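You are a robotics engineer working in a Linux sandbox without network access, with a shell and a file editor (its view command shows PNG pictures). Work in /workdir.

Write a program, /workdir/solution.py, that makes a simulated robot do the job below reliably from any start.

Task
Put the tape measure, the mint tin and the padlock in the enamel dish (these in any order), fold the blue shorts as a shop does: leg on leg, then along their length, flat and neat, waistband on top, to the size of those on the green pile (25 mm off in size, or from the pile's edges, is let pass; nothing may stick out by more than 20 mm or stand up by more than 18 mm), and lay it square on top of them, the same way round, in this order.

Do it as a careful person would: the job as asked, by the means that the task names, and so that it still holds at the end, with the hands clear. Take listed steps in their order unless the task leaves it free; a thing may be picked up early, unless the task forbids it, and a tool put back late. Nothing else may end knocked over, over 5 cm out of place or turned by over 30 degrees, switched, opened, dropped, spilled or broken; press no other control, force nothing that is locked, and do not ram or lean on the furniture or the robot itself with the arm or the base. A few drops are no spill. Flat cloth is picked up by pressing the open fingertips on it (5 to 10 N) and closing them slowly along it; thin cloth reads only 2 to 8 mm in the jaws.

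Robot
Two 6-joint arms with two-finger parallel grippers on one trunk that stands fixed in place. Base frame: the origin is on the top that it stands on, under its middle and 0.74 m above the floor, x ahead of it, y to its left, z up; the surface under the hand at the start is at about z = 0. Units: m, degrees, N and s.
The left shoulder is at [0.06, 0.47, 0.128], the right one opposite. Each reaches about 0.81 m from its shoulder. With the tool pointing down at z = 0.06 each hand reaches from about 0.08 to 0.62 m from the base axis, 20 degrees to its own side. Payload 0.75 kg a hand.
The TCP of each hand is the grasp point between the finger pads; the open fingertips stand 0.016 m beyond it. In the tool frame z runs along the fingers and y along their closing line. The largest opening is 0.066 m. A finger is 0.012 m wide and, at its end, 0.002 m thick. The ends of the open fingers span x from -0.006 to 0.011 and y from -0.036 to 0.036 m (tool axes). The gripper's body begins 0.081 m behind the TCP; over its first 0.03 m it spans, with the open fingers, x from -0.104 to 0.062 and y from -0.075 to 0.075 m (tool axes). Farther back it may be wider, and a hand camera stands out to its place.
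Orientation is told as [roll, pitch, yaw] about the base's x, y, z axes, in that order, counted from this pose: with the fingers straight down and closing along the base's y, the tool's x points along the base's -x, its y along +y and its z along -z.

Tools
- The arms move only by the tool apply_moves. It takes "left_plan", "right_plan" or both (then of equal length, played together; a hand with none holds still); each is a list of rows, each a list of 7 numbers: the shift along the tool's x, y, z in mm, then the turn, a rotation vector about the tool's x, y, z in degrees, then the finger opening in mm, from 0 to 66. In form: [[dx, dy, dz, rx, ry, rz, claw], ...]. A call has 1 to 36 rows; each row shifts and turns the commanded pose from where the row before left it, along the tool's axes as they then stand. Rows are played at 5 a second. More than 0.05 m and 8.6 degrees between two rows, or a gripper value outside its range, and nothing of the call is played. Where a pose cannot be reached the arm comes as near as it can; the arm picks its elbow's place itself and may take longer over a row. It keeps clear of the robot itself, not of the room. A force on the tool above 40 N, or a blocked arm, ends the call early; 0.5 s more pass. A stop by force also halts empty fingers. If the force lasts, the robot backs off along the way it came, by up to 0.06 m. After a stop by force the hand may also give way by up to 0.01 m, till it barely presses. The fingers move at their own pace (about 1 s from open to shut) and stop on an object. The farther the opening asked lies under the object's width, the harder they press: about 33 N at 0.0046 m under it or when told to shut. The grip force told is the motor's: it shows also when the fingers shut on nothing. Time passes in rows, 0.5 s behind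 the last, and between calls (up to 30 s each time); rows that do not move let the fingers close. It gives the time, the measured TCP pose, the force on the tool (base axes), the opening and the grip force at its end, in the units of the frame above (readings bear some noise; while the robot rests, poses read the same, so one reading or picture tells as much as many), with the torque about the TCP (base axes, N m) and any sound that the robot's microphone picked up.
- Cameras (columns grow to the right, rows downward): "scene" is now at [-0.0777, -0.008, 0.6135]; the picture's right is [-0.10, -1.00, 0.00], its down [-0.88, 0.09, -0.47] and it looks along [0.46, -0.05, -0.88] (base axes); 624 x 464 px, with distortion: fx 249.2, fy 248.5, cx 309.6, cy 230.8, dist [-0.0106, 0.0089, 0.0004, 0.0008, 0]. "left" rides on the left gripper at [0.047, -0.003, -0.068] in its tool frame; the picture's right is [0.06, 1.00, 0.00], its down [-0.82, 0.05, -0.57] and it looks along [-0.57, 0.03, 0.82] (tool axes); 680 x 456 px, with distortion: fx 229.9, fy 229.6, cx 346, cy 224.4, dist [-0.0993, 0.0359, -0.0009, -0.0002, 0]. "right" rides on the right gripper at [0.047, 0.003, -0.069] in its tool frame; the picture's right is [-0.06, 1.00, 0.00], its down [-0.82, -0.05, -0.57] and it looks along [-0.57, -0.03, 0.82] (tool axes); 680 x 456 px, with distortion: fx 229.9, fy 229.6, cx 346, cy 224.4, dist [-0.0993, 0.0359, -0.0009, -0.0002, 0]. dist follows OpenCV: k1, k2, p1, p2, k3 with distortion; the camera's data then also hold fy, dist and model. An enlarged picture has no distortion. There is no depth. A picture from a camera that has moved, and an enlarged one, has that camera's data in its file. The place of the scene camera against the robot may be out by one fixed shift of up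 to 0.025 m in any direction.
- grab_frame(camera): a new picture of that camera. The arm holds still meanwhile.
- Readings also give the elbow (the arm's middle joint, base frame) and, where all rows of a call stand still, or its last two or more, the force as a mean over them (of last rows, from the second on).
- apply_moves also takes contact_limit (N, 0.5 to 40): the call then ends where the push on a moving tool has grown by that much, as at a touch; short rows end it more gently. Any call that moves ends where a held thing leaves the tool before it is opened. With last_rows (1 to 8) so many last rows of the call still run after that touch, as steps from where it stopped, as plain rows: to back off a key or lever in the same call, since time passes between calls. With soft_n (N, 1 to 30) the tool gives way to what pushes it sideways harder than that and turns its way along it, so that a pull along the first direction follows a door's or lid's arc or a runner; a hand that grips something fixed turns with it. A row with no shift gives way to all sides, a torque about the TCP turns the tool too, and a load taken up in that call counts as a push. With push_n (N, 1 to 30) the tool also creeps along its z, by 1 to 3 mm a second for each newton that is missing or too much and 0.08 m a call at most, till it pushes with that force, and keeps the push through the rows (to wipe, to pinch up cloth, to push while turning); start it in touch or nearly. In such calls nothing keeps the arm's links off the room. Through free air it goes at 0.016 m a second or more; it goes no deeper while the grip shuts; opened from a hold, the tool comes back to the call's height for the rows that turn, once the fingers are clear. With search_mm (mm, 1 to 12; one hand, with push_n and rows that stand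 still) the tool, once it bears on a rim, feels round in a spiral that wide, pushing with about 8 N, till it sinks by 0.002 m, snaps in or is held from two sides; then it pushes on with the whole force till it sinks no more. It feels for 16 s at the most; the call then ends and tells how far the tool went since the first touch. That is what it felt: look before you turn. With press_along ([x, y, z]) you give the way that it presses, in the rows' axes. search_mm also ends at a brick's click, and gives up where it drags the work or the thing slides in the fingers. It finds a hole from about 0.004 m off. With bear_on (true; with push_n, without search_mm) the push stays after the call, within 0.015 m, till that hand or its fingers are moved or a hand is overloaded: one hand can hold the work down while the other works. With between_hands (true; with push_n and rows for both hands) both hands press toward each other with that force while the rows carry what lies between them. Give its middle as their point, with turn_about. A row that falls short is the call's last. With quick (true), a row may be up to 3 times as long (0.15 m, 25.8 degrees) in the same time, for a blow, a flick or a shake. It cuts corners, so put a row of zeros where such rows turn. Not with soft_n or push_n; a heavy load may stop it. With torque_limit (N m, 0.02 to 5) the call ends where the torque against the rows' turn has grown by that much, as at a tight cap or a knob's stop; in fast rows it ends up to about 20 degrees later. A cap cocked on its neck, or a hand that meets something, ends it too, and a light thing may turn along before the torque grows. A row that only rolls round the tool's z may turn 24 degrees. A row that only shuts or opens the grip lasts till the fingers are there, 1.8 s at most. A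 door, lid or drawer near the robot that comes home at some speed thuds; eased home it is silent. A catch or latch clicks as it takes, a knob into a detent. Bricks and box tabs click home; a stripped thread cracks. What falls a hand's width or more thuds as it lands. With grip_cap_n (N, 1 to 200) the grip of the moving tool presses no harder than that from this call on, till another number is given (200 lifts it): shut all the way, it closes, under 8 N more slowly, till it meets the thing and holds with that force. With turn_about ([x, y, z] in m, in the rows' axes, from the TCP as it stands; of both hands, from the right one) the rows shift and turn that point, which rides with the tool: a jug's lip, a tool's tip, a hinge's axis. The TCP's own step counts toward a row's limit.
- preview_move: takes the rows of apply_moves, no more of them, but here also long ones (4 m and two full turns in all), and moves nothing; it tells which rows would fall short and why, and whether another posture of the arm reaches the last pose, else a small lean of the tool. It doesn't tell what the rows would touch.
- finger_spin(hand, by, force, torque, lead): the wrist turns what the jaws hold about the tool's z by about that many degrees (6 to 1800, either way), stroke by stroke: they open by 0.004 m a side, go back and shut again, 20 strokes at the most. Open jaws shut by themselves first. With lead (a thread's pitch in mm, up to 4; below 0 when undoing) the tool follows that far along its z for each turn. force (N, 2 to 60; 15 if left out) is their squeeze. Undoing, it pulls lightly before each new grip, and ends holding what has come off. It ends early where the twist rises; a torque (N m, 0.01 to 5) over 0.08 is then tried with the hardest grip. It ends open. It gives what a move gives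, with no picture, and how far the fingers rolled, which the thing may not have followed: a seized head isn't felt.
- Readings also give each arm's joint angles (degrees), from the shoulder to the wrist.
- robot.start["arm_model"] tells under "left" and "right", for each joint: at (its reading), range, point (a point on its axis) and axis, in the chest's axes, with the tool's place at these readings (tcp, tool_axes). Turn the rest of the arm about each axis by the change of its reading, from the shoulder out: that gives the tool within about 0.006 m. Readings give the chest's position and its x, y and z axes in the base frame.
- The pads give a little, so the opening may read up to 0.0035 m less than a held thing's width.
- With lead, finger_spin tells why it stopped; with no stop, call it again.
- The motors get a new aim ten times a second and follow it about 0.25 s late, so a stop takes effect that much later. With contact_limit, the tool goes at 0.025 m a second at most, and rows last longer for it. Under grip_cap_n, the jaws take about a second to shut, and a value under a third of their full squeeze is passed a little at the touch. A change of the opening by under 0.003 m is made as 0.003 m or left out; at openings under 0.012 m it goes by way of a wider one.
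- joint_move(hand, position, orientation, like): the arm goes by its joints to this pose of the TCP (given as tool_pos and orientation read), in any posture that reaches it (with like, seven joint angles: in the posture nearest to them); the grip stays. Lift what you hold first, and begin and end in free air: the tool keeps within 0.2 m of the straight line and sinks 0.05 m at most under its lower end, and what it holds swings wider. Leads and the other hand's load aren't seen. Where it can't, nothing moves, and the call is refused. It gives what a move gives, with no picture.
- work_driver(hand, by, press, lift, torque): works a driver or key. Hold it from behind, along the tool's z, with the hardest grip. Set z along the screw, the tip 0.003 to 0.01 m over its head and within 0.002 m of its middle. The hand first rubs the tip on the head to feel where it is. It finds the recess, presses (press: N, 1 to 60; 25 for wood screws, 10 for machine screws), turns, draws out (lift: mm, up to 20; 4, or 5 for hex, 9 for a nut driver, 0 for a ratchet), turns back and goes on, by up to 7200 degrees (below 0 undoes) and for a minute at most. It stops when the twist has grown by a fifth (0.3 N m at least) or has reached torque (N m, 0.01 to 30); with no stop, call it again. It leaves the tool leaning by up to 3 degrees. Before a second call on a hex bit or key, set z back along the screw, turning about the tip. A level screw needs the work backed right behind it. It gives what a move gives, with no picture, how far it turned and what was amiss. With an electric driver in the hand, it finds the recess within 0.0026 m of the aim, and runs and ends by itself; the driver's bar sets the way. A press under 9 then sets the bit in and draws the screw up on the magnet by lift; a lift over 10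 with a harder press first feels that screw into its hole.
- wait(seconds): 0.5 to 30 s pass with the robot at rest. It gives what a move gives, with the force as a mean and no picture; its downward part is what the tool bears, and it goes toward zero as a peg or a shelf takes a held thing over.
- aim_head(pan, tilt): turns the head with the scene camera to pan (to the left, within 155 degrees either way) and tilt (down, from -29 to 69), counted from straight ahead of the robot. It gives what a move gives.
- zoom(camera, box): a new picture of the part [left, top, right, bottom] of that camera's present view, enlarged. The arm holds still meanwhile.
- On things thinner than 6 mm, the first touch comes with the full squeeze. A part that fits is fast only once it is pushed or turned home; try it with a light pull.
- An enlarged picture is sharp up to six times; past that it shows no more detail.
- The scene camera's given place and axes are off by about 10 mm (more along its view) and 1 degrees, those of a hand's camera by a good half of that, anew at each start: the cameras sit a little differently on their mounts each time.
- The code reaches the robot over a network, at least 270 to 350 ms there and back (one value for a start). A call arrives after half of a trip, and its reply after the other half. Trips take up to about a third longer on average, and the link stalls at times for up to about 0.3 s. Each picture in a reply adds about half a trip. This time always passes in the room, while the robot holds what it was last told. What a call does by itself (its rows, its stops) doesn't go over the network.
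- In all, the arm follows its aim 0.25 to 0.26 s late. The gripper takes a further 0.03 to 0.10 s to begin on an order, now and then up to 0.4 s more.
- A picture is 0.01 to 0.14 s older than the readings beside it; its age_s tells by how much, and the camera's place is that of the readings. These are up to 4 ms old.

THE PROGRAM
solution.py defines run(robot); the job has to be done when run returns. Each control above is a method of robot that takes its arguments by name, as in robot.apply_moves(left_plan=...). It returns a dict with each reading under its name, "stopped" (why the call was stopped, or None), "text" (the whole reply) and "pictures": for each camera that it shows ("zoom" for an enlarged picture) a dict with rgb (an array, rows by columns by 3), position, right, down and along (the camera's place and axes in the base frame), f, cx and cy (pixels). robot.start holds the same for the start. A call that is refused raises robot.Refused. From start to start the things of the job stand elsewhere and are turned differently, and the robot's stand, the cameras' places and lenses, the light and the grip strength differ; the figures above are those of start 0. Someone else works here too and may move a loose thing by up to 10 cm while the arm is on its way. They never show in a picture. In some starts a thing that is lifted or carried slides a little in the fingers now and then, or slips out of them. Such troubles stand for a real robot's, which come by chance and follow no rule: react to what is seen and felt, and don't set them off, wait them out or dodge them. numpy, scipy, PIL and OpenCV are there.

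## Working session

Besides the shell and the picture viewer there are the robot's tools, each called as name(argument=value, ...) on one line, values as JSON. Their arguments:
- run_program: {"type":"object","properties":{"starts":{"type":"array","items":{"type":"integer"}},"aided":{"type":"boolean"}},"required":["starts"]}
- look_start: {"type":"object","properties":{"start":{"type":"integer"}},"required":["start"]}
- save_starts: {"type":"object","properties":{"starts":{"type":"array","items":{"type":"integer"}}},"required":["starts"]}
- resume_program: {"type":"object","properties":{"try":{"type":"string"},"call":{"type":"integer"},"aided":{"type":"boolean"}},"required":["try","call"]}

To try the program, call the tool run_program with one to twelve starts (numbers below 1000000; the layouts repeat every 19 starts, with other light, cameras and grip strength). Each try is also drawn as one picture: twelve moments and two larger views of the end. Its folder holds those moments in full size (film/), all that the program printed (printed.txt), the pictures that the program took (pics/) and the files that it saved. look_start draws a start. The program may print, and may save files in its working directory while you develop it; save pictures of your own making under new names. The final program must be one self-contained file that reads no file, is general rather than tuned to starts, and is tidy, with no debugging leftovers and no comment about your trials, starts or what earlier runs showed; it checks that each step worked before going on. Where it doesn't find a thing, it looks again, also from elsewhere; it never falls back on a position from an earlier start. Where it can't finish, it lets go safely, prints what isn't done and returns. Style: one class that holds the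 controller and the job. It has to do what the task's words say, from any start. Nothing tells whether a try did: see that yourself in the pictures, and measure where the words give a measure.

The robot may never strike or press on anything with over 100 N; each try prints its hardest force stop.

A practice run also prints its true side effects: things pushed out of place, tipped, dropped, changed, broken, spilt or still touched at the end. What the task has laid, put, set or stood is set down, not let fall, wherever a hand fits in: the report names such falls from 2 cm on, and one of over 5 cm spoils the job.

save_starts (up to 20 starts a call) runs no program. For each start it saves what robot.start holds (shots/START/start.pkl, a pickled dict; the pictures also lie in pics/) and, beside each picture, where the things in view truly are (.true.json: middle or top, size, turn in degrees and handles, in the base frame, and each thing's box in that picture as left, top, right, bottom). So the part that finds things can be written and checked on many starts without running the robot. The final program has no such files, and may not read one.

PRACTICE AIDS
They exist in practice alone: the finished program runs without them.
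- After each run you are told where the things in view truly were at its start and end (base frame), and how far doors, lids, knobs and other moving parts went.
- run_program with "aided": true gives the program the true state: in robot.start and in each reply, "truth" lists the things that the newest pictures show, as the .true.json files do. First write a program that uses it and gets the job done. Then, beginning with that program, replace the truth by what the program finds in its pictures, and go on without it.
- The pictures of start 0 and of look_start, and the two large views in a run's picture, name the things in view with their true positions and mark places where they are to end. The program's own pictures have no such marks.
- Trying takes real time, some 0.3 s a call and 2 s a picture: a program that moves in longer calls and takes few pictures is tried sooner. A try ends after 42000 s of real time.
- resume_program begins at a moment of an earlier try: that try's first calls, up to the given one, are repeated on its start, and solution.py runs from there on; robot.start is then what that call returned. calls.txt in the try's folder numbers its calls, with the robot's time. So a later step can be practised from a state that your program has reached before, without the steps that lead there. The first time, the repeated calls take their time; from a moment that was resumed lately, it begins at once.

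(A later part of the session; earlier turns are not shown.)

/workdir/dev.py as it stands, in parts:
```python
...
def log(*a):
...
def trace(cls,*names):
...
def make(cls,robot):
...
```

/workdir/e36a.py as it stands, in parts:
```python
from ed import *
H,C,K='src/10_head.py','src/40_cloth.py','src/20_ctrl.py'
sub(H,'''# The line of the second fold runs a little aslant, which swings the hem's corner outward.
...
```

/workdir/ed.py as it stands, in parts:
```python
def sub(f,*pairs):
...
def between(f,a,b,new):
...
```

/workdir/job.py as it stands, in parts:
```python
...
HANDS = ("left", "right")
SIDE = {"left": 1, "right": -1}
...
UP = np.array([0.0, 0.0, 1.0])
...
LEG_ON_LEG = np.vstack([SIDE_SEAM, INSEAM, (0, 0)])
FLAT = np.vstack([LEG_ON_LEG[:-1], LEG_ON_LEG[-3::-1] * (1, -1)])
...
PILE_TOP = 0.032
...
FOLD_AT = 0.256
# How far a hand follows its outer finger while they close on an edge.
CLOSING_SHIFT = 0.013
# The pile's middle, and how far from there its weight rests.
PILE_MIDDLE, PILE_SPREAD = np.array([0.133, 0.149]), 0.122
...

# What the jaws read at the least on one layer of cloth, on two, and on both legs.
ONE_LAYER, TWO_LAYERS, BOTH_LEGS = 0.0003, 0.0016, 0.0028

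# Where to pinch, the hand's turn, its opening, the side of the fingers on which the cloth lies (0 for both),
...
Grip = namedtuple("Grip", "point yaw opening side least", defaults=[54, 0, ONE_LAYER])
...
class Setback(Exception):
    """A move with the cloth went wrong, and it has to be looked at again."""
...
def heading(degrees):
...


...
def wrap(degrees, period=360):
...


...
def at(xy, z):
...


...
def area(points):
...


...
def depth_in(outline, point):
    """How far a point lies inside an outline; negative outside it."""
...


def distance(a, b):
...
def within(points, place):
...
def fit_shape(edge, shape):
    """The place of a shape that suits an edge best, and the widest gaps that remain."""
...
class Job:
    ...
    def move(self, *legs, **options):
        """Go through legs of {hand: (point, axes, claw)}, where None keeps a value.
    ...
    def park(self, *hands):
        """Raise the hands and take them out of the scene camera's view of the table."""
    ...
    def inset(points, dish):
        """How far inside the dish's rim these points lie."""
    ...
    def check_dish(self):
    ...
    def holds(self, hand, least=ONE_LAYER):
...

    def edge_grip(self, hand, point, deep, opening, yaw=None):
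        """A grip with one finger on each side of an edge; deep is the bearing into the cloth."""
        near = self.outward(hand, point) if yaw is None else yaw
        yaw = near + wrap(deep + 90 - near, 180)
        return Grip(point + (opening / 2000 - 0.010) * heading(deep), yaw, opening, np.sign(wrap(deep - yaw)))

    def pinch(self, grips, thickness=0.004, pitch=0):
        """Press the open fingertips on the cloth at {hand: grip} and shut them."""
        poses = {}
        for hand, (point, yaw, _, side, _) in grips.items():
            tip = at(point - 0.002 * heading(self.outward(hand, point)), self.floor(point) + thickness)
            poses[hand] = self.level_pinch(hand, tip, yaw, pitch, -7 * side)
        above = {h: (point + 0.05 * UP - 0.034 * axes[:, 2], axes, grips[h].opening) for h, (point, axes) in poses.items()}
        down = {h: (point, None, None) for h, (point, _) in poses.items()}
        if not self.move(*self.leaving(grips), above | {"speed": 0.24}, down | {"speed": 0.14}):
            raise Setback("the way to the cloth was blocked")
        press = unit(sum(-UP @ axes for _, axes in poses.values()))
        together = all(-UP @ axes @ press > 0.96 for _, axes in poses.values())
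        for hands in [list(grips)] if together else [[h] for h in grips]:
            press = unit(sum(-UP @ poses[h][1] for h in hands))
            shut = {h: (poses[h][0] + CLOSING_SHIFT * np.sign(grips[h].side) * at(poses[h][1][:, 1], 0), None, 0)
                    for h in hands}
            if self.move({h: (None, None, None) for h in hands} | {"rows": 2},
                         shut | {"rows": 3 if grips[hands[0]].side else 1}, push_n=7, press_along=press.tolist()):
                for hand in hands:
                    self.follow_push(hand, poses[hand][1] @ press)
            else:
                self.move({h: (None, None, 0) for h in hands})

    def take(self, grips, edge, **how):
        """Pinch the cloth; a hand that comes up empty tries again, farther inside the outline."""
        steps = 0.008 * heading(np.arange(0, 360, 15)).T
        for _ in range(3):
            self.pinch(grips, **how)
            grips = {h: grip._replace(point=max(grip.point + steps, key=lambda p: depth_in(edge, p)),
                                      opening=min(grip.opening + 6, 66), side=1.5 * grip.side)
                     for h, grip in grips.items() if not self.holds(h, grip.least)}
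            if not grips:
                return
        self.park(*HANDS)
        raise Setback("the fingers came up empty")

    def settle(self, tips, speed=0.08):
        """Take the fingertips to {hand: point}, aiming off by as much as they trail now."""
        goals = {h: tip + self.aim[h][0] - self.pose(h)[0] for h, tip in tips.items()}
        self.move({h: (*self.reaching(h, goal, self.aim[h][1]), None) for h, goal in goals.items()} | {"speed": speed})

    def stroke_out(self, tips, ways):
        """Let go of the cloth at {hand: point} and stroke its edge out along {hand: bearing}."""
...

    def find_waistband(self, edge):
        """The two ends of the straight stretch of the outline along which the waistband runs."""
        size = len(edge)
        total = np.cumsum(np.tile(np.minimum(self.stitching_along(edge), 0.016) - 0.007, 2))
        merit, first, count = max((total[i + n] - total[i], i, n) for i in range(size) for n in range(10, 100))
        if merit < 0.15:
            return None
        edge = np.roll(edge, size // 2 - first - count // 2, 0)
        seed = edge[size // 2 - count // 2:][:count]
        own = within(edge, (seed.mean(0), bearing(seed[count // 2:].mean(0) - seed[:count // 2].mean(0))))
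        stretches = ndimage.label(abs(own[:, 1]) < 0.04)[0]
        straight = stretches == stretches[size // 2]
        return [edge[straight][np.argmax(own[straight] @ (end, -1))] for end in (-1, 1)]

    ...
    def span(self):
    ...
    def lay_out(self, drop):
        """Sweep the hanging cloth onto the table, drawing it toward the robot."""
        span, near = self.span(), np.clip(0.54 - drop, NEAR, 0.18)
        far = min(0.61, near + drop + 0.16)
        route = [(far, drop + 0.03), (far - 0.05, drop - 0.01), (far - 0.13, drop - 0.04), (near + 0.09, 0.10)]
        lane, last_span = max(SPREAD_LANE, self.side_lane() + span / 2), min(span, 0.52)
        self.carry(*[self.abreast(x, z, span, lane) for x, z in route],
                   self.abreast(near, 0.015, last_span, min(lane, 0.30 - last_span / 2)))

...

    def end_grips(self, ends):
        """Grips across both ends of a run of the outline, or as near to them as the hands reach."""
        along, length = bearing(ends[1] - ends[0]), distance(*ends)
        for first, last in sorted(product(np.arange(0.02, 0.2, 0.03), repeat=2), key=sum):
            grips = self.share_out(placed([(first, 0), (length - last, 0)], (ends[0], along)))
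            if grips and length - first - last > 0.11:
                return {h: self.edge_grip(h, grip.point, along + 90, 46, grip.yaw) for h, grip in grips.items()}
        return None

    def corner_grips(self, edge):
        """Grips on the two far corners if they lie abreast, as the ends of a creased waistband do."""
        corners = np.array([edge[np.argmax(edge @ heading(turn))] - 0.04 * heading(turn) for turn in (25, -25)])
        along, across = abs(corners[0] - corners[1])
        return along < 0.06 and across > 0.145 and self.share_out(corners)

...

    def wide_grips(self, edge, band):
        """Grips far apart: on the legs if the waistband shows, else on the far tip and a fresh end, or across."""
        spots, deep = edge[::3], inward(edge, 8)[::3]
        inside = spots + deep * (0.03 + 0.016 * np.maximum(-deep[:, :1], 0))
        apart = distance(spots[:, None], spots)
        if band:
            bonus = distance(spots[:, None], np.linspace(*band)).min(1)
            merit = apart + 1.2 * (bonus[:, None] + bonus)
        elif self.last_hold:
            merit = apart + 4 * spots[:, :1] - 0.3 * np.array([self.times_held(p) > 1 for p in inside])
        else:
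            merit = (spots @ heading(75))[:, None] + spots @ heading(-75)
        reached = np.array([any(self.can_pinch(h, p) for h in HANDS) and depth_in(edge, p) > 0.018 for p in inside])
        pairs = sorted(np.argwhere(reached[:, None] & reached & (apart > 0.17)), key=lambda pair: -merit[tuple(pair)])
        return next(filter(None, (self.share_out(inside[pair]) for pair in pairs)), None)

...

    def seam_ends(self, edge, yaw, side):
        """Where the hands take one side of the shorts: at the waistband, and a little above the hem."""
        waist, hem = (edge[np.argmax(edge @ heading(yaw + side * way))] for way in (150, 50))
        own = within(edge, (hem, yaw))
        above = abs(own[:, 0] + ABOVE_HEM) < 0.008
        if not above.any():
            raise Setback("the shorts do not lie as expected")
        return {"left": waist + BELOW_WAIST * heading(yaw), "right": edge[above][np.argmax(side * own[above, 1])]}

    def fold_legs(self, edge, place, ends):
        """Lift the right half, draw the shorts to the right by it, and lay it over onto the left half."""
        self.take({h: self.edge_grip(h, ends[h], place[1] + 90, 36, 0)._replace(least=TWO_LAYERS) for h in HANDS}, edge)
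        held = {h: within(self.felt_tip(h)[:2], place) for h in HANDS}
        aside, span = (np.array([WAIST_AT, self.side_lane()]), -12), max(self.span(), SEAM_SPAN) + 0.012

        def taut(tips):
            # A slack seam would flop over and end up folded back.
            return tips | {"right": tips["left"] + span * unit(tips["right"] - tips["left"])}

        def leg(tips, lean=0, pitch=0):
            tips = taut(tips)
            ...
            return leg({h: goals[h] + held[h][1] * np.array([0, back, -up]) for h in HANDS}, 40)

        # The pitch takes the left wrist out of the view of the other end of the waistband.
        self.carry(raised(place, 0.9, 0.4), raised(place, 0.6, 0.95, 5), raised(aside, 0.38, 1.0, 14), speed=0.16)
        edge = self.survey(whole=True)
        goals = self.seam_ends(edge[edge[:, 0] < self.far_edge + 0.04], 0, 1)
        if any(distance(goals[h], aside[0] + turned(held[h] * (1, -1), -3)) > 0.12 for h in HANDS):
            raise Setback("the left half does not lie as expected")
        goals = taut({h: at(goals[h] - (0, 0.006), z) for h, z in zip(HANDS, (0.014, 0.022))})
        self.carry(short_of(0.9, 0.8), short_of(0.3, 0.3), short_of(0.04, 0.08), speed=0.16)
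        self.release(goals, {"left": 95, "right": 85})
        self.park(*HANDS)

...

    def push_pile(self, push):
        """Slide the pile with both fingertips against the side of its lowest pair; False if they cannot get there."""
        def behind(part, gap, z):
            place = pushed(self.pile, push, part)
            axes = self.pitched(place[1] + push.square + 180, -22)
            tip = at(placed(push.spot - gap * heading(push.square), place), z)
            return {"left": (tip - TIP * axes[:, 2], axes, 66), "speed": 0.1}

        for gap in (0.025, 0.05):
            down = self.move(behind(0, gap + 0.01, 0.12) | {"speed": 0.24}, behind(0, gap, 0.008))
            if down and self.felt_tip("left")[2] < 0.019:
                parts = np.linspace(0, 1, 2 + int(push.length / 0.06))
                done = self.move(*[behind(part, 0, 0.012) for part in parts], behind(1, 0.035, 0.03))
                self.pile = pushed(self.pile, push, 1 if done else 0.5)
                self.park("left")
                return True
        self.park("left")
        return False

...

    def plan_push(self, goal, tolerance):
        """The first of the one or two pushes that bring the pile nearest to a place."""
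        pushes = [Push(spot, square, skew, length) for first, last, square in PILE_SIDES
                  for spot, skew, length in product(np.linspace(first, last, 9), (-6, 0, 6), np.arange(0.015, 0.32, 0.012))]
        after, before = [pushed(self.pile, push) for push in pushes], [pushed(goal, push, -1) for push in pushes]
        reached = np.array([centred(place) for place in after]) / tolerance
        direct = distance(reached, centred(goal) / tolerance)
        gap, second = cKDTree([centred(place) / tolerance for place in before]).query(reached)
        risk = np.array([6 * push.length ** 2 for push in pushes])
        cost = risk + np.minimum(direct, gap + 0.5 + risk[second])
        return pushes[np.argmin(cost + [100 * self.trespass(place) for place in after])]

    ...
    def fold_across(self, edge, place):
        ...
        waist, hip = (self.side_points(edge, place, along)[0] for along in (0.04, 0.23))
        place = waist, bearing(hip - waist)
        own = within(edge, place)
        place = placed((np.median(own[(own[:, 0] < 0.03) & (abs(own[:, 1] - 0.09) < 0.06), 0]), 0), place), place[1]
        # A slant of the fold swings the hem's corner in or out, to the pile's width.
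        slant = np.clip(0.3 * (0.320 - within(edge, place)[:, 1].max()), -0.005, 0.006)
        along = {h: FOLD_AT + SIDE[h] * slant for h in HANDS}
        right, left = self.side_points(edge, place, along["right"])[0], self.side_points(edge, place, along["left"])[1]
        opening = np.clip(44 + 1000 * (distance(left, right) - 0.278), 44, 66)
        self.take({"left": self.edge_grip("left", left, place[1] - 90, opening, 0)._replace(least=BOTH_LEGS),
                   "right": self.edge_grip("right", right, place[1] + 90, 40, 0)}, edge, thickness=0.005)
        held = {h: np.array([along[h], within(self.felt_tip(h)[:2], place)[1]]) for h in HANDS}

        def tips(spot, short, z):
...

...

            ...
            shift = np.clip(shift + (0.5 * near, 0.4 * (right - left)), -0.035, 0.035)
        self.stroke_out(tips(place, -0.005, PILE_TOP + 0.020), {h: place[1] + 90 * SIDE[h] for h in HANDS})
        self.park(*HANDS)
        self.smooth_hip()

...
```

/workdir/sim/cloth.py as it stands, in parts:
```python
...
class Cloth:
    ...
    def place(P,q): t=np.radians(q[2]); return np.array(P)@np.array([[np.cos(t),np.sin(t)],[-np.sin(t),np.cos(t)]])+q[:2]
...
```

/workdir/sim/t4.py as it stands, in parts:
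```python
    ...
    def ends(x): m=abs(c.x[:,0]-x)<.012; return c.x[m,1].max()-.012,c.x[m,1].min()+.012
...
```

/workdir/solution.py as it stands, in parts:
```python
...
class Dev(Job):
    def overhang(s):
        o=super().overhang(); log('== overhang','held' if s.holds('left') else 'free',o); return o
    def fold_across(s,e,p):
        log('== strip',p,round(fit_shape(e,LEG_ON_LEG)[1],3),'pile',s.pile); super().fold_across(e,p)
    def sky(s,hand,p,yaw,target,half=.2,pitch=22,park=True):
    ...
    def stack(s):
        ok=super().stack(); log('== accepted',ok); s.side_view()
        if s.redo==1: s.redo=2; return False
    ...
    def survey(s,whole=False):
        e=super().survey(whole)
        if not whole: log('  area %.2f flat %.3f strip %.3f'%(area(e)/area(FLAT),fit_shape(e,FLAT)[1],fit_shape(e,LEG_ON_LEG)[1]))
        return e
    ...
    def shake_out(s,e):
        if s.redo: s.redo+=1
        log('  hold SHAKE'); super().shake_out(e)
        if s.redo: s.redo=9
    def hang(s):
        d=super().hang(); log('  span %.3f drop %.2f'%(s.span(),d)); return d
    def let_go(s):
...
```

```bash
cd /workdir; export OMP_NUM_THREADS=1; cp -r src src_040; cat > e41a.py <<'E'
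from ed import *
H,C='src/10_head.py','src/40_cloth.py'
sub(H,'''# How far a hand follows its outer finger while they close on an edge.
CLOSING_SHIFT = 0.013
''','''# How far beside an edge the outer finger comes down, and how little the inner one moves while they close.
MARGIN, INNER_TRAVEL = 0.015, 0.006
''',
'''# What the jaws read at the least on one layer of cloth, on two, and on both legs.
ONE_LAYER, TWO_LAYERS, BOTH_LEGS = 0.0003, 0.0016, 0.0028
''','''# What the jaws read at the least on one layer of cloth, on a hem, on both legs and on the waistband's end.
ONE_LAYER, HEM, BOTH_LEGS, WAISTBAND = 0.0003, 0.0012, 0.0028, 0.0032
''')
between(C,'    def edge_grip(','    def pinch(','''    def edge_grip(self, hand, point, deep, depth, yaw, least=ONE_LAYER):
        """A grip that takes in an edge to a depth; deep is the bearing into the cloth."""
        yaw, opening = yaw + wrap(deep + 90 - yaw, 180), MARGIN + depth + INNER_TRAVEL
        return Grip(point + (opening / 2 - MARGIN) * heading(deep), yaw, 1000 * opening, np.sign(wrap(deep - yaw)), least)

''')
sub(C,'''            shut = {h: (poses[h][0] + CLOSING_SHIFT * np.sign(grips[h].side) * at(poses[h][1][:, 1], 0), None, 0)
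                    for h in hands}
''','''            shift = {h: np.sign(grips[h].side) * (grips[h].opening / 2000 - INNER_TRAVEL) for h in hands}
            shut = {h: (poses[h][0] + shift[h] * at(poses[h][1][:, 1], 0), None, 0) for h in hands}
''')
between(C,'    def take(','    def settle(','''    def take(self, grips, edge, **how):
        """Pinch the cloth; a hand that catches too little tries again, wider and farther inside the outline."""
        steps = 0.006 * heading(np.arange(0, 360, 15)).T
        for _ in range(3):
            self.pinch(grips, **how)
            # The jaws tell the layers apart only once they are off the table.
            counted = [h for h in grips if grips[h].least > ONE_LAYER and self.holds(h)]
            if counted:
                self.move({h: (self.aim[h][0] + 0.045 * UP, None, None) for h in counted} | {"speed": 0.08})
            grips = {h: grip._replace(point=max(grip.point + steps, key=lambda p: depth_in(edge, p)),
                                      opening=min(grip.opening + 12, 66), side=1.5 * grip.side)
                     for h, grip in grips.items() if not self.holds(h, grip.least)}
            if not grips:
                return
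        self.park(*HANDS)
        raise Setback("the fingers caught too little cloth")

''')
sub(C,'self.edge_grip(h, grip.point, along + 90, 46, grip.yaw)','self.edge_grip(h, grip.point, along + 90, 0.028, grip.yaw)',
'''        self.take({h: self.edge_grip(h, ends[h], place[1] + 90, 36, 0)._replace(least=TWO_LAYERS) for h in HANDS}, edge)
''','''        self.take({h: self.edge_grip(h, ends[h], place[1] + 90, 0.021, 0, least)
                   for h, least in zip(HANDS, (WAISTBAND, HEM))}, edge)
''',
'''        goals = taut({h: at(goals[h] - (0, 0.006), z) for h, z in zip(HANDS, (0.014, 0.022))})
''','''        inset = {h: held[h][1] - within(ends[h], place)[1] - 0.010 for h in HANDS}
        goals = taut({h: at(goals[h] - (0, inset[h]), z) for h, z in zip(HANDS, (0.014, 0.022))})
''',
'''        opening = np.clip(44 + 1000 * (distance(left, right) - 0.278), 44, 66)
        self.take({"left": self.edge_grip("left", left, place[1] - 90, opening, 0)._replace(least=BOTH_LEGS),
                   "right": self.edge_grip("right", right, place[1] + 90, 40, 0)}, edge, thickness=0.005)
''','''        depth = np.clip(distance(left, right) - 0.25, 0.030, 0.045)
        self.take({"left": self.edge_grip("left", left, place[1] - 90, depth, 0, BOTH_LEGS),
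                   "right": self.edge_grip("right", right, place[1] + 90, 0.022, 0)}, edge, thickness=0.005)
''',
'''        self.stroke_out(tips(place, -0.005, PILE_TOP + 0.020), {h: place[1] + 90 * SIDE[h] for h in HANDS})
''','''        ends = tips(place, -0.005, PILE_TOP + 0.020)
        ends["right"] += 0.009 * UP
        self.stroke_out(ends, {h: place[1] + 90 * SIDE[h] for h in HANDS})
''')
E
python e41a.py; sh build.sh; grep -n "CLOSING_SHIFT\|TWO_LAYERS\|edge_grip" job.py; cat sim/p2.py | head -60
```

```text
721:    def edge_grip(self, hand, point, deep, depth, yaw, least=ONE_LAYER):
992:                return {h: self.edge_grip(h, grip.point, along + 90, 0.028, grip.yaw) for h, grip in grips.items()}
1100:        self.take({h: self.edge_grip(h, ends[h], place[1] + 90, 0.021, 0, least)
1213:        self.take({"left": self.edge_grip("left", left, place[1] - 90, depth, 0, BOTH_LEGS),
1214:                   "right": self.edge_grip("right", right, place[1] + 90, 0.022, 0)}, edge, thickness=0.005)
"""folding from flat with one forced re-landing, then a forced redo: p2.py LAYOUTS"""
from fake import *
from multiprocessing import Pool
import traceback,time
def run(k):
    r=Fake(k,k,soft=.3,sub=5,c=.013); j=r.job(); c=r.c; t0=time.time()
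    c.flat((-.55,-.5),0); j.front_sign=lambda *a:1; f=j.overhang; seen=[]
    def over():
        o=f(); seen.append(o.round(3).tolist()); return o+(0,.02,0,0) if len(seen)==1 else o
    j.overhang=over
    try:
        j.find_pile(); j.home=j.pile; j.slide_pile(PILE_ASIDE,(.08,.02,12))
        c.flat((.112,.1),r.rng.uniform(-4,4))
        for n in range(5):
            try:
                if j.advance(): r.note('done')
            except Setback as e: r.note(str(e)); j.let_go()
            if n!=2: r.snap(f'{k} top {c.x[:,2].max():.3f} {j.last_hold}\nL{r.uv.get("left")}\nR{r.uv.get("right")}',.2)
    except Exception: traceback.print_exc()
    print(k,round(r.t),round(time.time()-t0),r.notes,seen,flush=True)
    return (r.film+[r.film[0]*0]*4)[:4]
mont(sum(Pool(2).map(run,map(int,sys.argv[1:]),1),[]),'/workdir/v/a.png',4,400)
```

```bash
cd /workdir/sim; export OMP_NUM_THREADS=1; time CONE=8 timeout 550 python p2.py 3 9 2>&1 | tail -20; cd ..; cat > sol041.py <<'E'
import sys; sys.path.insert(0,'/workdir')
from dev import *
import job
class Stop(Exception): pass
class Dev(Job):
    cap=2900
    def overhang(s):
        o=super().overhang(); log('== overhang','held' if s.holds('left') else 'free',o); return o
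    def fold_across(s,e,p):
        log('== strip',p,round(fit_shape(e,LEG_ON_LEG)[1],3),'pile',s.pile); super().fold_across(e,p)
    def smooth_hip(s):
        s.overhang(); super().smooth_hip()
    def stack(s):
        ok=super().stack(); log('== accepted',ok); return ok
    def survey(s,whole=False):
        e=super().survey(whole)
        if not whole: log('  area %.2f flat %.3f strip %.3f'%(area(e)/area(FLAT),fit_shape(e,FLAT)[1],fit_shape(e,LEG_ON_LEG)[1]))
        return e
    def spread(s,*a,**k):
        if time.time()-s.robot.t0>s.cap: raise Stop('time')
        super().spread(*a,**k); log('  hold',s.last_hold,[t for _,t in s.laid])
    def shake_out(s,e):
        if time.time()-s.robot.t0>s.cap: raise Stop('time')
        log('  hold SHAKE'); super().shake_out(e)
    def hang(s):
        d=super().hang(); log('  span %.3f drop %.2f'%(s.span(),d)); return d
    def let_go(s):
        if sys.exc_info()[1]: log('  setback',sys.exc_info()[1])
        super().let_go()
trace(Dev,'find_waistband','wide_grips','end_grips','corner_grips','seam_ends','plan_push','side_lane','front_sign','push_pile')
def run(robot,cls=Dev):
    j=make(cls,robot)
    try:
        try: j.run()
        except Stop as e: log('STOP',e); print('STOP',e); j.check_dish()
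    except Exception: log(traceback.format_exc()); print(traceback.format_exc()[-300:])
E
cp sol041.py solution.py
```

```text
9 136 27 ['34 the fingers caught too little cloth', '42 they do not lie leg on leg', '54 left near post', '59 left near post', '64 left near post', '68 left near post', '73 left near post', '81 the fingers caught too little cloth', '89 they do not lie leg on leg', '101 left near post', '105 left near post', '111 left near post', '115 left near post', '119 left near post', '129 the fingers caught too little cloth'] []
3 147 27 ['6 left tip hits ground', '45 the fingers caught too little cloth', '53 they do not lie leg on leg', '72 left near post', '77 left near post', '82 left near post', '92 the fingers caught too little cloth', '100 they do not lie leg on leg', '112 left near post', '116 left near post', '120 left near post', '124 left near post', '130 left near post', '140 the fingers caught too little cloth'] []
real	0m28.576s
user	0m54.636s
sys	0m0.404s
```

```bash
cd /workdir; export OMP_NUM_THREADS=1; python - <<'E'
from ed import *
sub('src/40_cloth.py','opening=min(grip.opening + 12, 66), side=1.5 * grip.side)','opening=min(grip.opening + 12, 66), side=1.5 * grip.side, least=0.88 * grip.least)')
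E
sh build.sh; cd sim; time CONE=8 timeout 550 python p2.py 3 9 2>&1 | tail -20 | cut -c1-600
```

```text
Traceback (most recent call last):
  File "/workdir/sim/p2.py", line 16, in run
    if j.advance(): r.note('done')
       ~~~~~~~~~^^
  File "/workdir/job.py", line 1272, in advance
    edge = self.survey()
  File "/workdir/job.py", line 819, in survey
    raise Unfinished("the blue shorts were not found")
job.Unfinished: the blue shorts were not found
3 223 194 ['6 left tip hits ground', '50 right body hits ground', '94 left tip hits ground', '115 taut', '120 taut', '124 taut', '129 taut', '134 taut', '138 taut', '142 taut', '147 taut', '151 taut', '156 taut', '188 they do not lie leg on leg', '201 left tip hits ground'] [[-0.01, -0.012, 0.048, -0.017], [-0.004, -0.023, 0.045, 0.008], [-0.009, -0.012, 0.059, 0.013], [-0.008, -0.005, 0.061, -0.018], [-0.032, -0.002, 0.086, -0.033]]
9 216 420 ['39 right body hits ground', '92 taut', '96 taut', '131 they do not lie leg on leg', '209 the fingers caught too little cloth'] [[-0.011, -0.014, 0.062, -0.007], [0.0, -0.015, 0.058, -0.014]]
real	7m1.428s
user	10m10.411s
sys	0m0.527s
```

run_program(starts=[187,188,189,190,191,192,193,194,195,196,197,198], aided=true)

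```text
start 187: the program ran to its end; ended at 472 s after 239 calls; force stops 0; side effects: none; picture: runs/041_start187/film.png
truly, at the start (base frame, m): tape measure middle [0.518, -0.327, 0.01], turned 97.0 degrees; pocket dish top [0.26, -0.31, 0.004], turned 90.0 degrees; mint tin middle [0.334, -0.116, 0.009], turned 34.0 degrees; padlock middle [0.406, -0.401, 0.008], turned 139.0 degrees; blue shorts middle [0.282, 0.111, 0.029], its own corners (two of the hem, then the upper outer ends) [[0.35, 0.045, 0.008], [0.368, 0.161, 0.001], [0.209, 0.136, 0.002], [0.304, 0.015, 0.005]], the middle of its top edge [0.199, 0.031, 0.002], 20% lying open; folded green shorts middle [0.344, 0.532, 0.024], turned 87.0 degrees; folded green shorts middle [0.353, 0.54, 0.008], turned 84.0 degrees; enamel dish middle [0.26, -0.31, 0.013], turned 90.0 degrees
truly, at the end (base frame, m): tape measure middle [0.227, -0.281, 0.014], turned 174.0 degrees; pocket dish top [0.26, -0.31, 0.004], turned 90.0 degrees; mint tin middle [0.3, -0.306, 0.013], turned 83.0 degrees; padlock middle [0.228, -0.332, 0.012], turned 86.0 degrees; blue shorts middle [0.27, 0.045, 0.006], its own corners (two of the hem, then the upper outer ends) [[0.45, 0.356, 0.005], [0.538, -0.194, 0.012], [0.124, -0.151, 0.017], [0.155, 0.154, 0.004]], the middle of its top edge [0.173, 0.005, 0.006], 81% lying open; folded green shorts middle [0.344, 0.531, 0.024], turned 89.0 degrees; folded green shorts middle [0.351, 0.538, 0.008], turned 86.0 degrees; enamel dish middle [0.26, -0.31, 0.013], turned 90.0 degrees
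STOP time

start 188: the program ran to its end; ended at 370 s after 193 calls; force stops 0; side effects: none; picture: runs/041_start188/film.png
truly, at the start (base frame, m): tape measure middle [0.579, -0.341, 0.01], turned 109.0 degrees; pocket dish top [0.31, -0.36, 0.004], turned 90.0 degrees; mint tin middle [0.446, -0.302, 0.009], turned 28.0 degrees; padlock middle [0.578, -0.243, 0.008], turned -159.0 degrees; blue shorts middle [0.386, 0.064, 0.029], its own corners (two of the hem, then the upper outer ends) [[0.452, -0.005, 0.008], [0.474, 0.11, 0.001], [0.315, 0.092, 0.002], [0.404, -0.033, 0.005]], the middle of its top edge [0.3, -0.013, 0.002], 20% lying open; enamel dish middle [0.31, -0.36, 0.013], turned 90.0 degrees
truly, at the end (base frame, m): tape measure middle [0.279, -0.336, 0.014], turned 178.0 degrees; pocket dish top [0.31, -0.361, 0.004], turned 90.0 degrees; mint tin middle [0.353, -0.365, 0.013], turned 88.0 degrees; padlock middle [0.28, -0.388, 0.012], turned 89.0 degrees; blue shorts middle [0.357, 0.441, 0.043], its own corners (two of the hem, then the upper outer ends) [[0.263, 0.598, 0.033], [0.239, 0.563, 0.041], [0.213, 0.444, 0.042], [0.198, 0.468, 0.057]], the middle of its top edge [0.236, 0.291, 0.036], 30% lying open; folded green shorts middle [0.337, 0.465, 0.024], turned 101.0 degrees; folded green shorts middle [0.341, 0.465, 0.008], turned 101.0 degrees; enamel dish middle [0.31, -0.361, 0.013], turned 90.0 degrees

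start 189: the program ran to its end; ended at 453 s after 221 calls; force stops 0; side effects: none; picture: runs/041_start189/film.png
truly, at the start (base frame, m): tape measure middle [0.589, -0.346, 0.01], turned 68.0 degrees; pocket dish top [0.31, -0.36, 0.004], turned 90.0 degrees; mint tin middle [0.475, -0.236, 0.009], turned 104.0 degrees; padlock middle [0.589, -0.203, 0.008], turned 75.0 degrees; blue shorts middle [0.289, 0.009, 0.029], its own corners (two of the hem, then the upper outer ends) [[0.356, -0.059, 0.008], [0.376, 0.057, 0.001], [0.217, 0.036, 0.002], [0.309, -0.088, 0.005]], the middle of its top edge [0.204, -0.07, 0.002], 20% lying open; folded green shorts middle [0.328, 0.453, 0.024], turned 103.0 degrees; folded green shorts middle [0.33, 0.459, 0.008], turned 100.0 degrees
truly, at the end (base frame, m): tape measure middle [0.279, -0.336, 0.014], turned 176.0 degrees; pocket dish top [0.311, -0.36, 0.004], turned 90.0 degrees; mint tin middle [0.352, -0.357, 0.013], turned 87.0 degrees; padlock middle [0.279, -0.383, 0.012], turned 88.0 degrees; blue shorts middle [0.295, 0.047, 0.011], its own corners (two of the hem, then the upper outer ends) [[0.107, 0.309, 0.002], [0.138, -0.235, 0.028], [0.45, -0.108, 0.021], [0.497, 0.23, 0.011]], the middle of its top edge [0.501, 0.048, 0.009], 60% lying open; folded green shorts middle [0.323, 0.445, 0.024], turned 94.0 degrees; enamel dish middle [0.311, -0.36, 0.013], turned 90.0 degrees; folded green shorts middle [0.328, 0.447, 0.008], turned 94.0 degrees; clay flower pot middle [-0.11, 0.62, 0.05], turned 90.0 degrees
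Looking at the shorts again: the cloth slipped.
Looking at the shorts again: the fingers caught too little cloth.
STOP time

start 190: the program ran to its end; ended at 360 s after 198 calls; force stops 0; side effects: none; picture: runs/041_start190/film.png
truly, at the start (base frame, m): tape measure middle [0.599, -0.27, 0.01], turned 73.0 degrees; pocket dish top [0.31, -0.36, 0.004], turned 90.0 degrees; mint tin middle [0.535, -0.19, 0.009], turned -136.0 degrees; padlock middle [0.454, -0.405, 0.008], turned -123.0 degrees; blue shorts middle [0.348, 0.096, 0.029], its own corners (two of the hem, then the upper outer ends) [[0.425, 0.04, 0.008], [0.425, 0.157, 0.001], [0.272, 0.11, 0.002], [0.384, 0.004, 0.005]], the middle of its top edge [0.278, 0.004, 0.002], 20% lying open; enamel dish middle [0.31, -0.36, 0.013], turned 90.0 degrees
truly, at the end (base frame, m): tape measure middle [0.281, -0.338, 0.014], turned -178.0 degrees; pocket dish top [0.31, -0.36, 0.004], turned 90.0 degrees; mint tin middle [0.352, -0.364, 0.013], turned -89.0 degrees; padlock middle [0.284, -0.387, 0.012], turned 93.0 degrees; blue shorts middle [0.441, 0.485, 0.042], its own corners (two of the hem, then the upper outer ends) [[0.388, 0.656, 0.026], [0.367, 0.648, 0.033], [0.281, 0.499, 0.047], [0.28, 0.504, 0.057]], the middle of its top edge [0.305, 0.333, 0.04], 31% lying open; enamel dish middle [0.31, -0.36, 0.013], turned 90.0 degrees; folded green shorts middle [0.427, 0.499, 0.024], turned 101.0 degrees; folded green shorts middle [0.43, 0.501, 0.008], turned 100.0 degrees

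start 191: the program ran to its end; ended at 388 s after 208 calls; force stops 0; side effects: none; picture: runs/041_start191/film.png
truly, at the start (base frame, m): tape measure middle [0.492, -0.327, 0.01], turned -167.0 degrees; pocket dish top [0.327, -0.295, 0.004], turned -171.0 degrees; mint tin middle [0.533, -0.205, 0.009], turned 61.0 degrees; padlock middle [0.35, -0.138, 0.008], turned -84.0 degrees; blue shorts middle [0.358, 0.049, 0.029], its own corners (two of the hem, then the upper outer ends) [[0.432, -0.01, 0.008], [0.439, 0.107, 0.001], [0.283, 0.068, 0.002], [0.389, -0.045, 0.005]], the middle of its top edge [0.283, -0.038, 0.002], 20% lying open; enamel dish middle [0.327, -0.295, 0.013], turned -171.0 degrees
truly, at the end (base frame, m): tape measure middle [0.346, -0.264, 0.014], turned -174.0 degrees; pocket dish top [0.327, -0.297, 0.004], turned -171.0 degrees; mint tin middle [0.334, -0.337, 0.013], turned 5.0 degrees; padlock middle [0.298, -0.267, 0.012], turned 4.0 degrees; blue shorts middle [0.355, 0.431, 0.042], its own corners (two of the hem, then the upper outer ends) [[0.256, 0.56, 0.033], [0.263, 0.582, 0.034], [0.188, 0.446, 0.042], [0.2, 0.429, 0.059]], the middle of its top edge [0.245, 0.274, 0.035], 30% lying open; folded green shorts middle [0.335, 0.448, 0.024], turned 104.0 degrees; folded green shorts middle [0.34, 0.448, 0.008], turned 103.0 degrees; enamel dish middle [0.327, -0.297, 0.013], turned -171.0 degrees

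start 192: the program ran to its end; ended at 438 s after 239 calls; force stops 0; side effects: none; picture: runs/041_start192/film.png
truly, at the start (base frame, m): tape measure middle [0.42, -0.392, 0.01], turned 71.0 degrees; pocket dish top [0.26, -0.31, 0.004], turned 90.0 degrees; mint tin middle [0.351, -0.167, 0.009], turned -123.0 degrees; padlock middle [0.514, -0.423, 0.008], turned -154.0 degrees; blue shorts middle [0.354, 0.137, 0.029], its own corners (two of the hem, then the upper outer ends) [[0.384, 0.046, 0.008], [0.453, 0.141, 0.001], [0.301, 0.193, 0.002], [0.329, 0.041, 0.005]], the middle of its top edge [0.243, 0.104, 0.002], 20% lying open; folded green shorts middle [0.366, 0.449, 0.024], turned 101.0 degrees; folded green shorts middle [0.368, 0.456, 0.008], turned 99.0 degrees; enamel dish middle [0.26, -0.31, 0.013], turned 90.0 degrees
truly, at the end (base frame, m): tape measure middle [0.239, -0.289, 0.014], turned -176.0 degrees; pocket dish top [0.262, -0.313, 0.004], turned 91.0 degrees; mint tin middle [0.305, -0.318, 0.013], turned -83.0 degrees; padlock middle [0.233, -0.346, 0.012], turned 99.0 degrees; blue shorts middle [0.376, 0.434, 0.043], its own corners (two of the hem, then the upper outer ends) [[0.31, 0.611, 0.033], [0.32, 0.612, 0.055], [0.267, 0.416, 0.046], [0.234, 0.477, 0.055]], the middle of its top edge [0.233, 0.302, 0.055], 30% lying open; folded green shorts middle [0.365, 0.46, 0.024], turned 95.0 degrees; folded green shorts middle [0.369, 0.466, 0.008], turned 94.0 degrees; enamel dish middle [0.262, -0.313, 0.013], turned 91.0 degrees

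start 193: the program ran to its end; ended at 382 s after 200 calls; force stops 0; side effects: none; picture: runs/041_start193/film.png
truly, at the start (base frame, m): tape measure middle [0.331, -0.191, 0.01], turned 76.0 degrees; pocket dish top [0.26, -0.31, 0.004], turned 90.0 degrees; mint tin middle [0.512, -0.233, 0.009], turned -101.0 degrees; padlock middle [0.427, -0.399, 0.008], turned 100.0 degrees; blue shorts middle [0.367, 0.13, 0.029], its own corners (two of the hem, then the upper outer ends) [[0.441, 0.071, 0.008], [0.447, 0.188, 0.001], [0.292, 0.148, 0.002], [0.399, 0.037, 0.005]], the middle of its top edge [0.293, 0.042, 0.002], 20% lying open; folded green shorts middle [0.343, 0.54, 0.024], turned 102.0 degrees; folded green shorts middle [0.346, 0.547, 0.008], turned 99.0 degrees; enamel dish middle [0.26, -0.31, 0.013], turned 90.0 degrees
truly, at the end (base frame, m): tape measure middle [0.231, -0.285, 0.014], turned 89.0 degrees; pocket dish top [0.26, -0.311, 0.004], turned 90.0 degrees; mint tin middle [0.3, -0.312, 0.013], turned -94.0 degrees; padlock middle [0.23, -0.339, 0.012], turned 88.0 degrees; blue shorts middle [0.371, 0.522, 0.044], its own corners (two of the hem, then the upper outer ends) [[0.276, 0.678, 0.033], [0.266, 0.664, 0.039], [0.234, 0.54, 0.042], [0.229, 0.546, 0.063]], the middle of its top edge [0.256, 0.375, 0.037], 29% lying open; folded green shorts middle [0.355, 0.542, 0.024], turned 99.0 degrees; folded green shorts middle [0.359, 0.541, 0.008], turned 98.0 degrees; enamel dish middle [0.26, -0.311, 0.013], turned 90.0 degrees

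start 194: the program ran to its end; ended at 319 s after 177 calls; force stops 0; side effects: none; picture: runs/041_start194/film.png
truly, at the start (base frame, m): tape measure middle [0.58, -0.204, 0.01], turned -61.0 degrees; pocket dish top [0.31, -0.31, 0.004], turned 90.0 degrees; mint tin middle [0.331, -0.151, 0.009], turned -139.0 degrees; padlock middle [0.42, -0.421, 0.008], turned 83.0 degrees; blue shorts middle [0.412, 0.06, 0.029], its own corners (two of the hem, then the upper outer ends) [[0.494, 0.012, 0.008], [0.483, 0.129, 0.001], [0.335, 0.066, 0.002], [0.457, -0.028, 0.005]], the middle of its top edge [0.351, -0.038, 0.002], 20% lying open; enamel dish middle [0.31, -0.31, 0.013], turned 90.0 degrees
truly, at the end (base frame, m): tape measure middle [0.283, -0.29, 0.014], turned -3.0 degrees; pocket dish top [0.31, -0.311, 0.004], turned 90.0 degrees; mint tin middle [0.353, -0.312, 0.013], turned -94.0 degrees; padlock middle [0.284, -0.337, 0.012], turned 89.0 degrees; blue shorts middle [0.42, 0.539, 0.044], its own corners (two of the hem, then the upper outer ends) [[0.403, 0.711, 0.033], [0.372, 0.708, 0.03], [0.294, 0.618, 0.041], [0.282, 0.614, 0.058]], the middle of its top edge [0.254, 0.454, 0.033], 30% lying open; folded green shorts middle [0.407, 0.554, 0.024], turned 79.0 degrees; folded green shorts middle [0.411, 0.552, 0.008], turned 78.0 degrees; enamel dish middle [0.31, -0.311, 0.013], turned 90.0 degrees

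start 195: the program ran to its end; ended at 377 s after 202 calls; force stops 0; side effects: none; picture: runs/041_start195/film.png
truly, at the start (base frame, m): tape measure middle [0.393, -0.428, 0.01], turned -7.0 degrees; pocket dish top [0.26, -0.31, 0.004], turned 90.0 degrees; mint tin middle [0.418, -0.257, 0.009], turned 69.0 degrees; padlock middle [0.484, -0.143, 0.008], turned 164.0 degrees; blue shorts middle [0.337, 0.089, 0.029], its own corners (two of the hem, then the upper outer ends) [[0.418, 0.038, 0.008], [0.41, 0.155, 0.001], [0.26, 0.098, 0.002], [0.379, -0.001, 0.005]], the middle of its top edge [0.273, -0.007, 0.002], 20% lying open; folded green shorts middle [0.335, 0.604, 0.024], turned 98.0 degrees; enamel dish middle [0.26, -0.31, 0.013], turned 90.0 degrees; folded green shorts middle [0.34, 0.613, 0.008], turned 95.0 degrees
truly, at the end (base frame, m): tape measure middle [0.228, -0.281, 0.014], turned 88.0 degrees; pocket dish top [0.26, -0.31, 0.004], turned 90.0 degrees; mint tin middle [0.299, -0.31, 0.013], turned 87.0 degrees; padlock middle [0.23, -0.333, 0.012], turned 87.0 degrees; blue shorts middle [0.366, 0.583, 0.043], its own corners (two of the hem, then the upper outer ends) [[0.269, 0.723, 0.033], [0.28, 0.752, 0.052], [0.219, 0.607, 0.048], [0.222, 0.633, 0.048]], the middle of its top edge [0.225, 0.447, 0.05], 30% lying open; folded green shorts middle [0.34, 0.606, 0.024], turned 94.0 degrees; folded green shorts middle [0.344, 0.612, 0.008], turned 94.0 degrees; enamel dish middle [0.26, -0.31, 0.013], turned 90.0 degrees

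start 196: the program ran to its end; ended at 498 s after 252 calls; force stops 0; side effects: none; picture: runs/041_start196/film.png
truly, at the start (base frame, m): tape measure middle [0.448, -0.416, 0.01], turned 154.0 degrees; pocket dish top [0.31, -0.36, 0.004], turned 90.0 degrees; mint tin middle [0.556, -0.415, 0.009], turned 147.0 degrees; padlock middle [0.522, -0.324, 0.008], turned 76.0 degrees; blue shorts middle [0.378, 0.015, 0.029], its own corners (two of the hem, then the upper outer ends) [[0.411, -0.075, 0.008], [0.477, 0.022, 0.001], [0.324, 0.069, 0.002], [0.357, -0.082, 0.005]], the middle of its top edge [0.269, -0.022, 0.002], 20% lying open; folded green shorts middle [0.372, 0.485, 0.024], turned 97.0 degrees; folded green shorts middle [0.377, 0.495, 0.008], turned 94.0 degrees; enamel dish middle [0.31, -0.36, 0.013], turned 90.0 degrees
truly, at the end (base frame, m): tape measure middle [0.28, -0.339, 0.014], turned -95.0 degrees; pocket dish top [0.31, -0.361, 0.004], turned 90.0 degrees; mint tin middle [0.353, -0.363, 0.013], turned -94.0 degrees; padlock middle [0.281, -0.386, 0.012], turned 85.0 degrees; blue shorts middle [0.307, 0.057, 0.013], its own corners (two of the hem, then the upper outer ends) [[0.575, 0.034, 0.017], [0.341, 0.288, 0.029], [0.392, -0.064, 0.009], [0.154, -0.15, 0.028]], the middle of its top edge [0.258, -0.125, 0.004], 46% lying open; folded green shorts middle [0.364, 0.476, 0.024], turned 92.0 degrees; enamel dish middle [0.31, -0.361, 0.013], turned 90.0 degrees; folded green shorts middle [0.371, 0.479, 0.008], turned 92.0 degrees; clay flower pot middle [-0.11, 0.62, 0.05], turned 90.0 degrees
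Looking at the shorts again: the fingers caught too little cloth.
Looking at the shorts again: the fingers caught too little cloth.
STOP time

start 197: the program ran to its end; ended at 455 s after 216 calls; force stops 0; side effects: none; picture: runs/041_start197/film.png
truly, at the start (base frame, m): tape measure middle [0.567, -0.36, 0.01], turned -29.0 degrees; pocket dish top [0.38, -0.334, 0.004], turned -29.0 degrees; mint tin middle [0.529, -0.228, 0.009], turned 160.0 degrees; padlock middle [0.607, -0.278, 0.008], turned -13.0 degrees; blue shorts middle [0.337, 0.067, 0.029], its own corners (two of the hem, then the upper outer ends) [[0.395, -0.009, 0.008], [0.429, 0.102, 0.001], [0.269, 0.102, 0.002], [0.344, -0.032, 0.005]], the middle of its top edge [0.243, 0.0, 0.002], 20% lying open; enamel dish middle [0.38, -0.334, 0.013], turned -29.0 degrees; folded green shorts middle [0.347, 0.385, 0.024], turned 97.0 degrees; folded green shorts middle [0.352, 0.394, 0.008], turned 94.0 degrees
truly, at the end (base frame, m): tape measure middle [0.354, -0.349, 0.014], turned -27.0 degrees; pocket dish top [0.384, -0.332, 0.004], turned -29.0 degrees; mint tin middle [0.406, -0.299, 0.013], turned 154.0 degrees; padlock middle [0.394, -0.369, 0.012], turned 151.0 degrees; blue shorts middle [0.251, 0.099, 0.015], its own corners (two of the hem, then the upper outer ends) [[0.152, -0.145, 0.002], [0.287, 0.107, 0.032], [0.432, 0.19, 0.014], [0.437, 0.014, 0.011]], the middle of its top edge [0.377, 0.163, 0.002], 41% lying open; enamel dish middle [0.384, -0.332, 0.013], turned -29.0 degrees; folded green shorts middle [0.338, 0.38, 0.024], turned 94.0 degrees; folded green shorts middle [0.345, 0.386, 0.008], turned 93.0 degrees
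Looking at the shorts again: the cloth slipped.
Looking at the shorts again: the cloth slipped.
STOP time

start 198: the program ran to its end; ended at 361 s after 191 calls; force stops 0; side effects: none; picture: runs/041_start198/film.png
truly, at the start (base frame, m): tape measure middle [0.462, -0.456, 0.01], turned 122.0 degrees; pocket dish top [0.26, -0.31, 0.004], turned 90.0 degrees; mint tin middle [0.538, -0.289, 0.009], turned -50.0 degrees; padlock middle [0.52, -0.205, 0.008], turned 82.0 degrees; blue shorts middle [0.299, 0.111, 0.029], its own corners (two of the hem, then the upper outer ends) [[0.356, 0.034, 0.008], [0.392, 0.145, 0.001], [0.232, 0.147, 0.002], [0.305, 0.012, 0.005]], the middle of its top edge [0.204, 0.045, 0.002], 20% lying open; folded green shorts middle [0.354, 0.567, 0.024], turned 84.0 degrees; folded green shorts middle [0.362, 0.572, 0.008], turned 81.0 degrees; enamel dish middle [0.26, -0.31, 0.013], turned 90.0 degrees
truly, at the end (base frame, m): tape measure middle [0.236, -0.294, 0.014], turned 177.0 degrees; pocket dish top [0.265, -0.313, 0.004], turned 89.0 degrees; mint tin middle [0.308, -0.317, 0.013], turned 87.0 degrees; padlock middle [0.236, -0.342, 0.012], turned 88.0 degrees; blue shorts middle [0.377, 0.533, 0.043], its own corners (two of the hem, then the upper outer ends) [[0.367, 0.698, 0.033], [0.361, 0.707, 0.035], [0.269, 0.622, 0.046], [0.258, 0.621, 0.057]], the middle of its top edge [0.204, 0.48, 0.034], 29% lying open; folded green shorts middle [0.378, 0.557, 0.024], turned 75.0 degrees; folded green shorts middle [0.375, 0.554, 0.008], turned 76.0 degrees; enamel dish middle [0.265, -0.313, 0.013], turned 89.0 degrees
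Looking at the shorts again: the cloth slipped.
```

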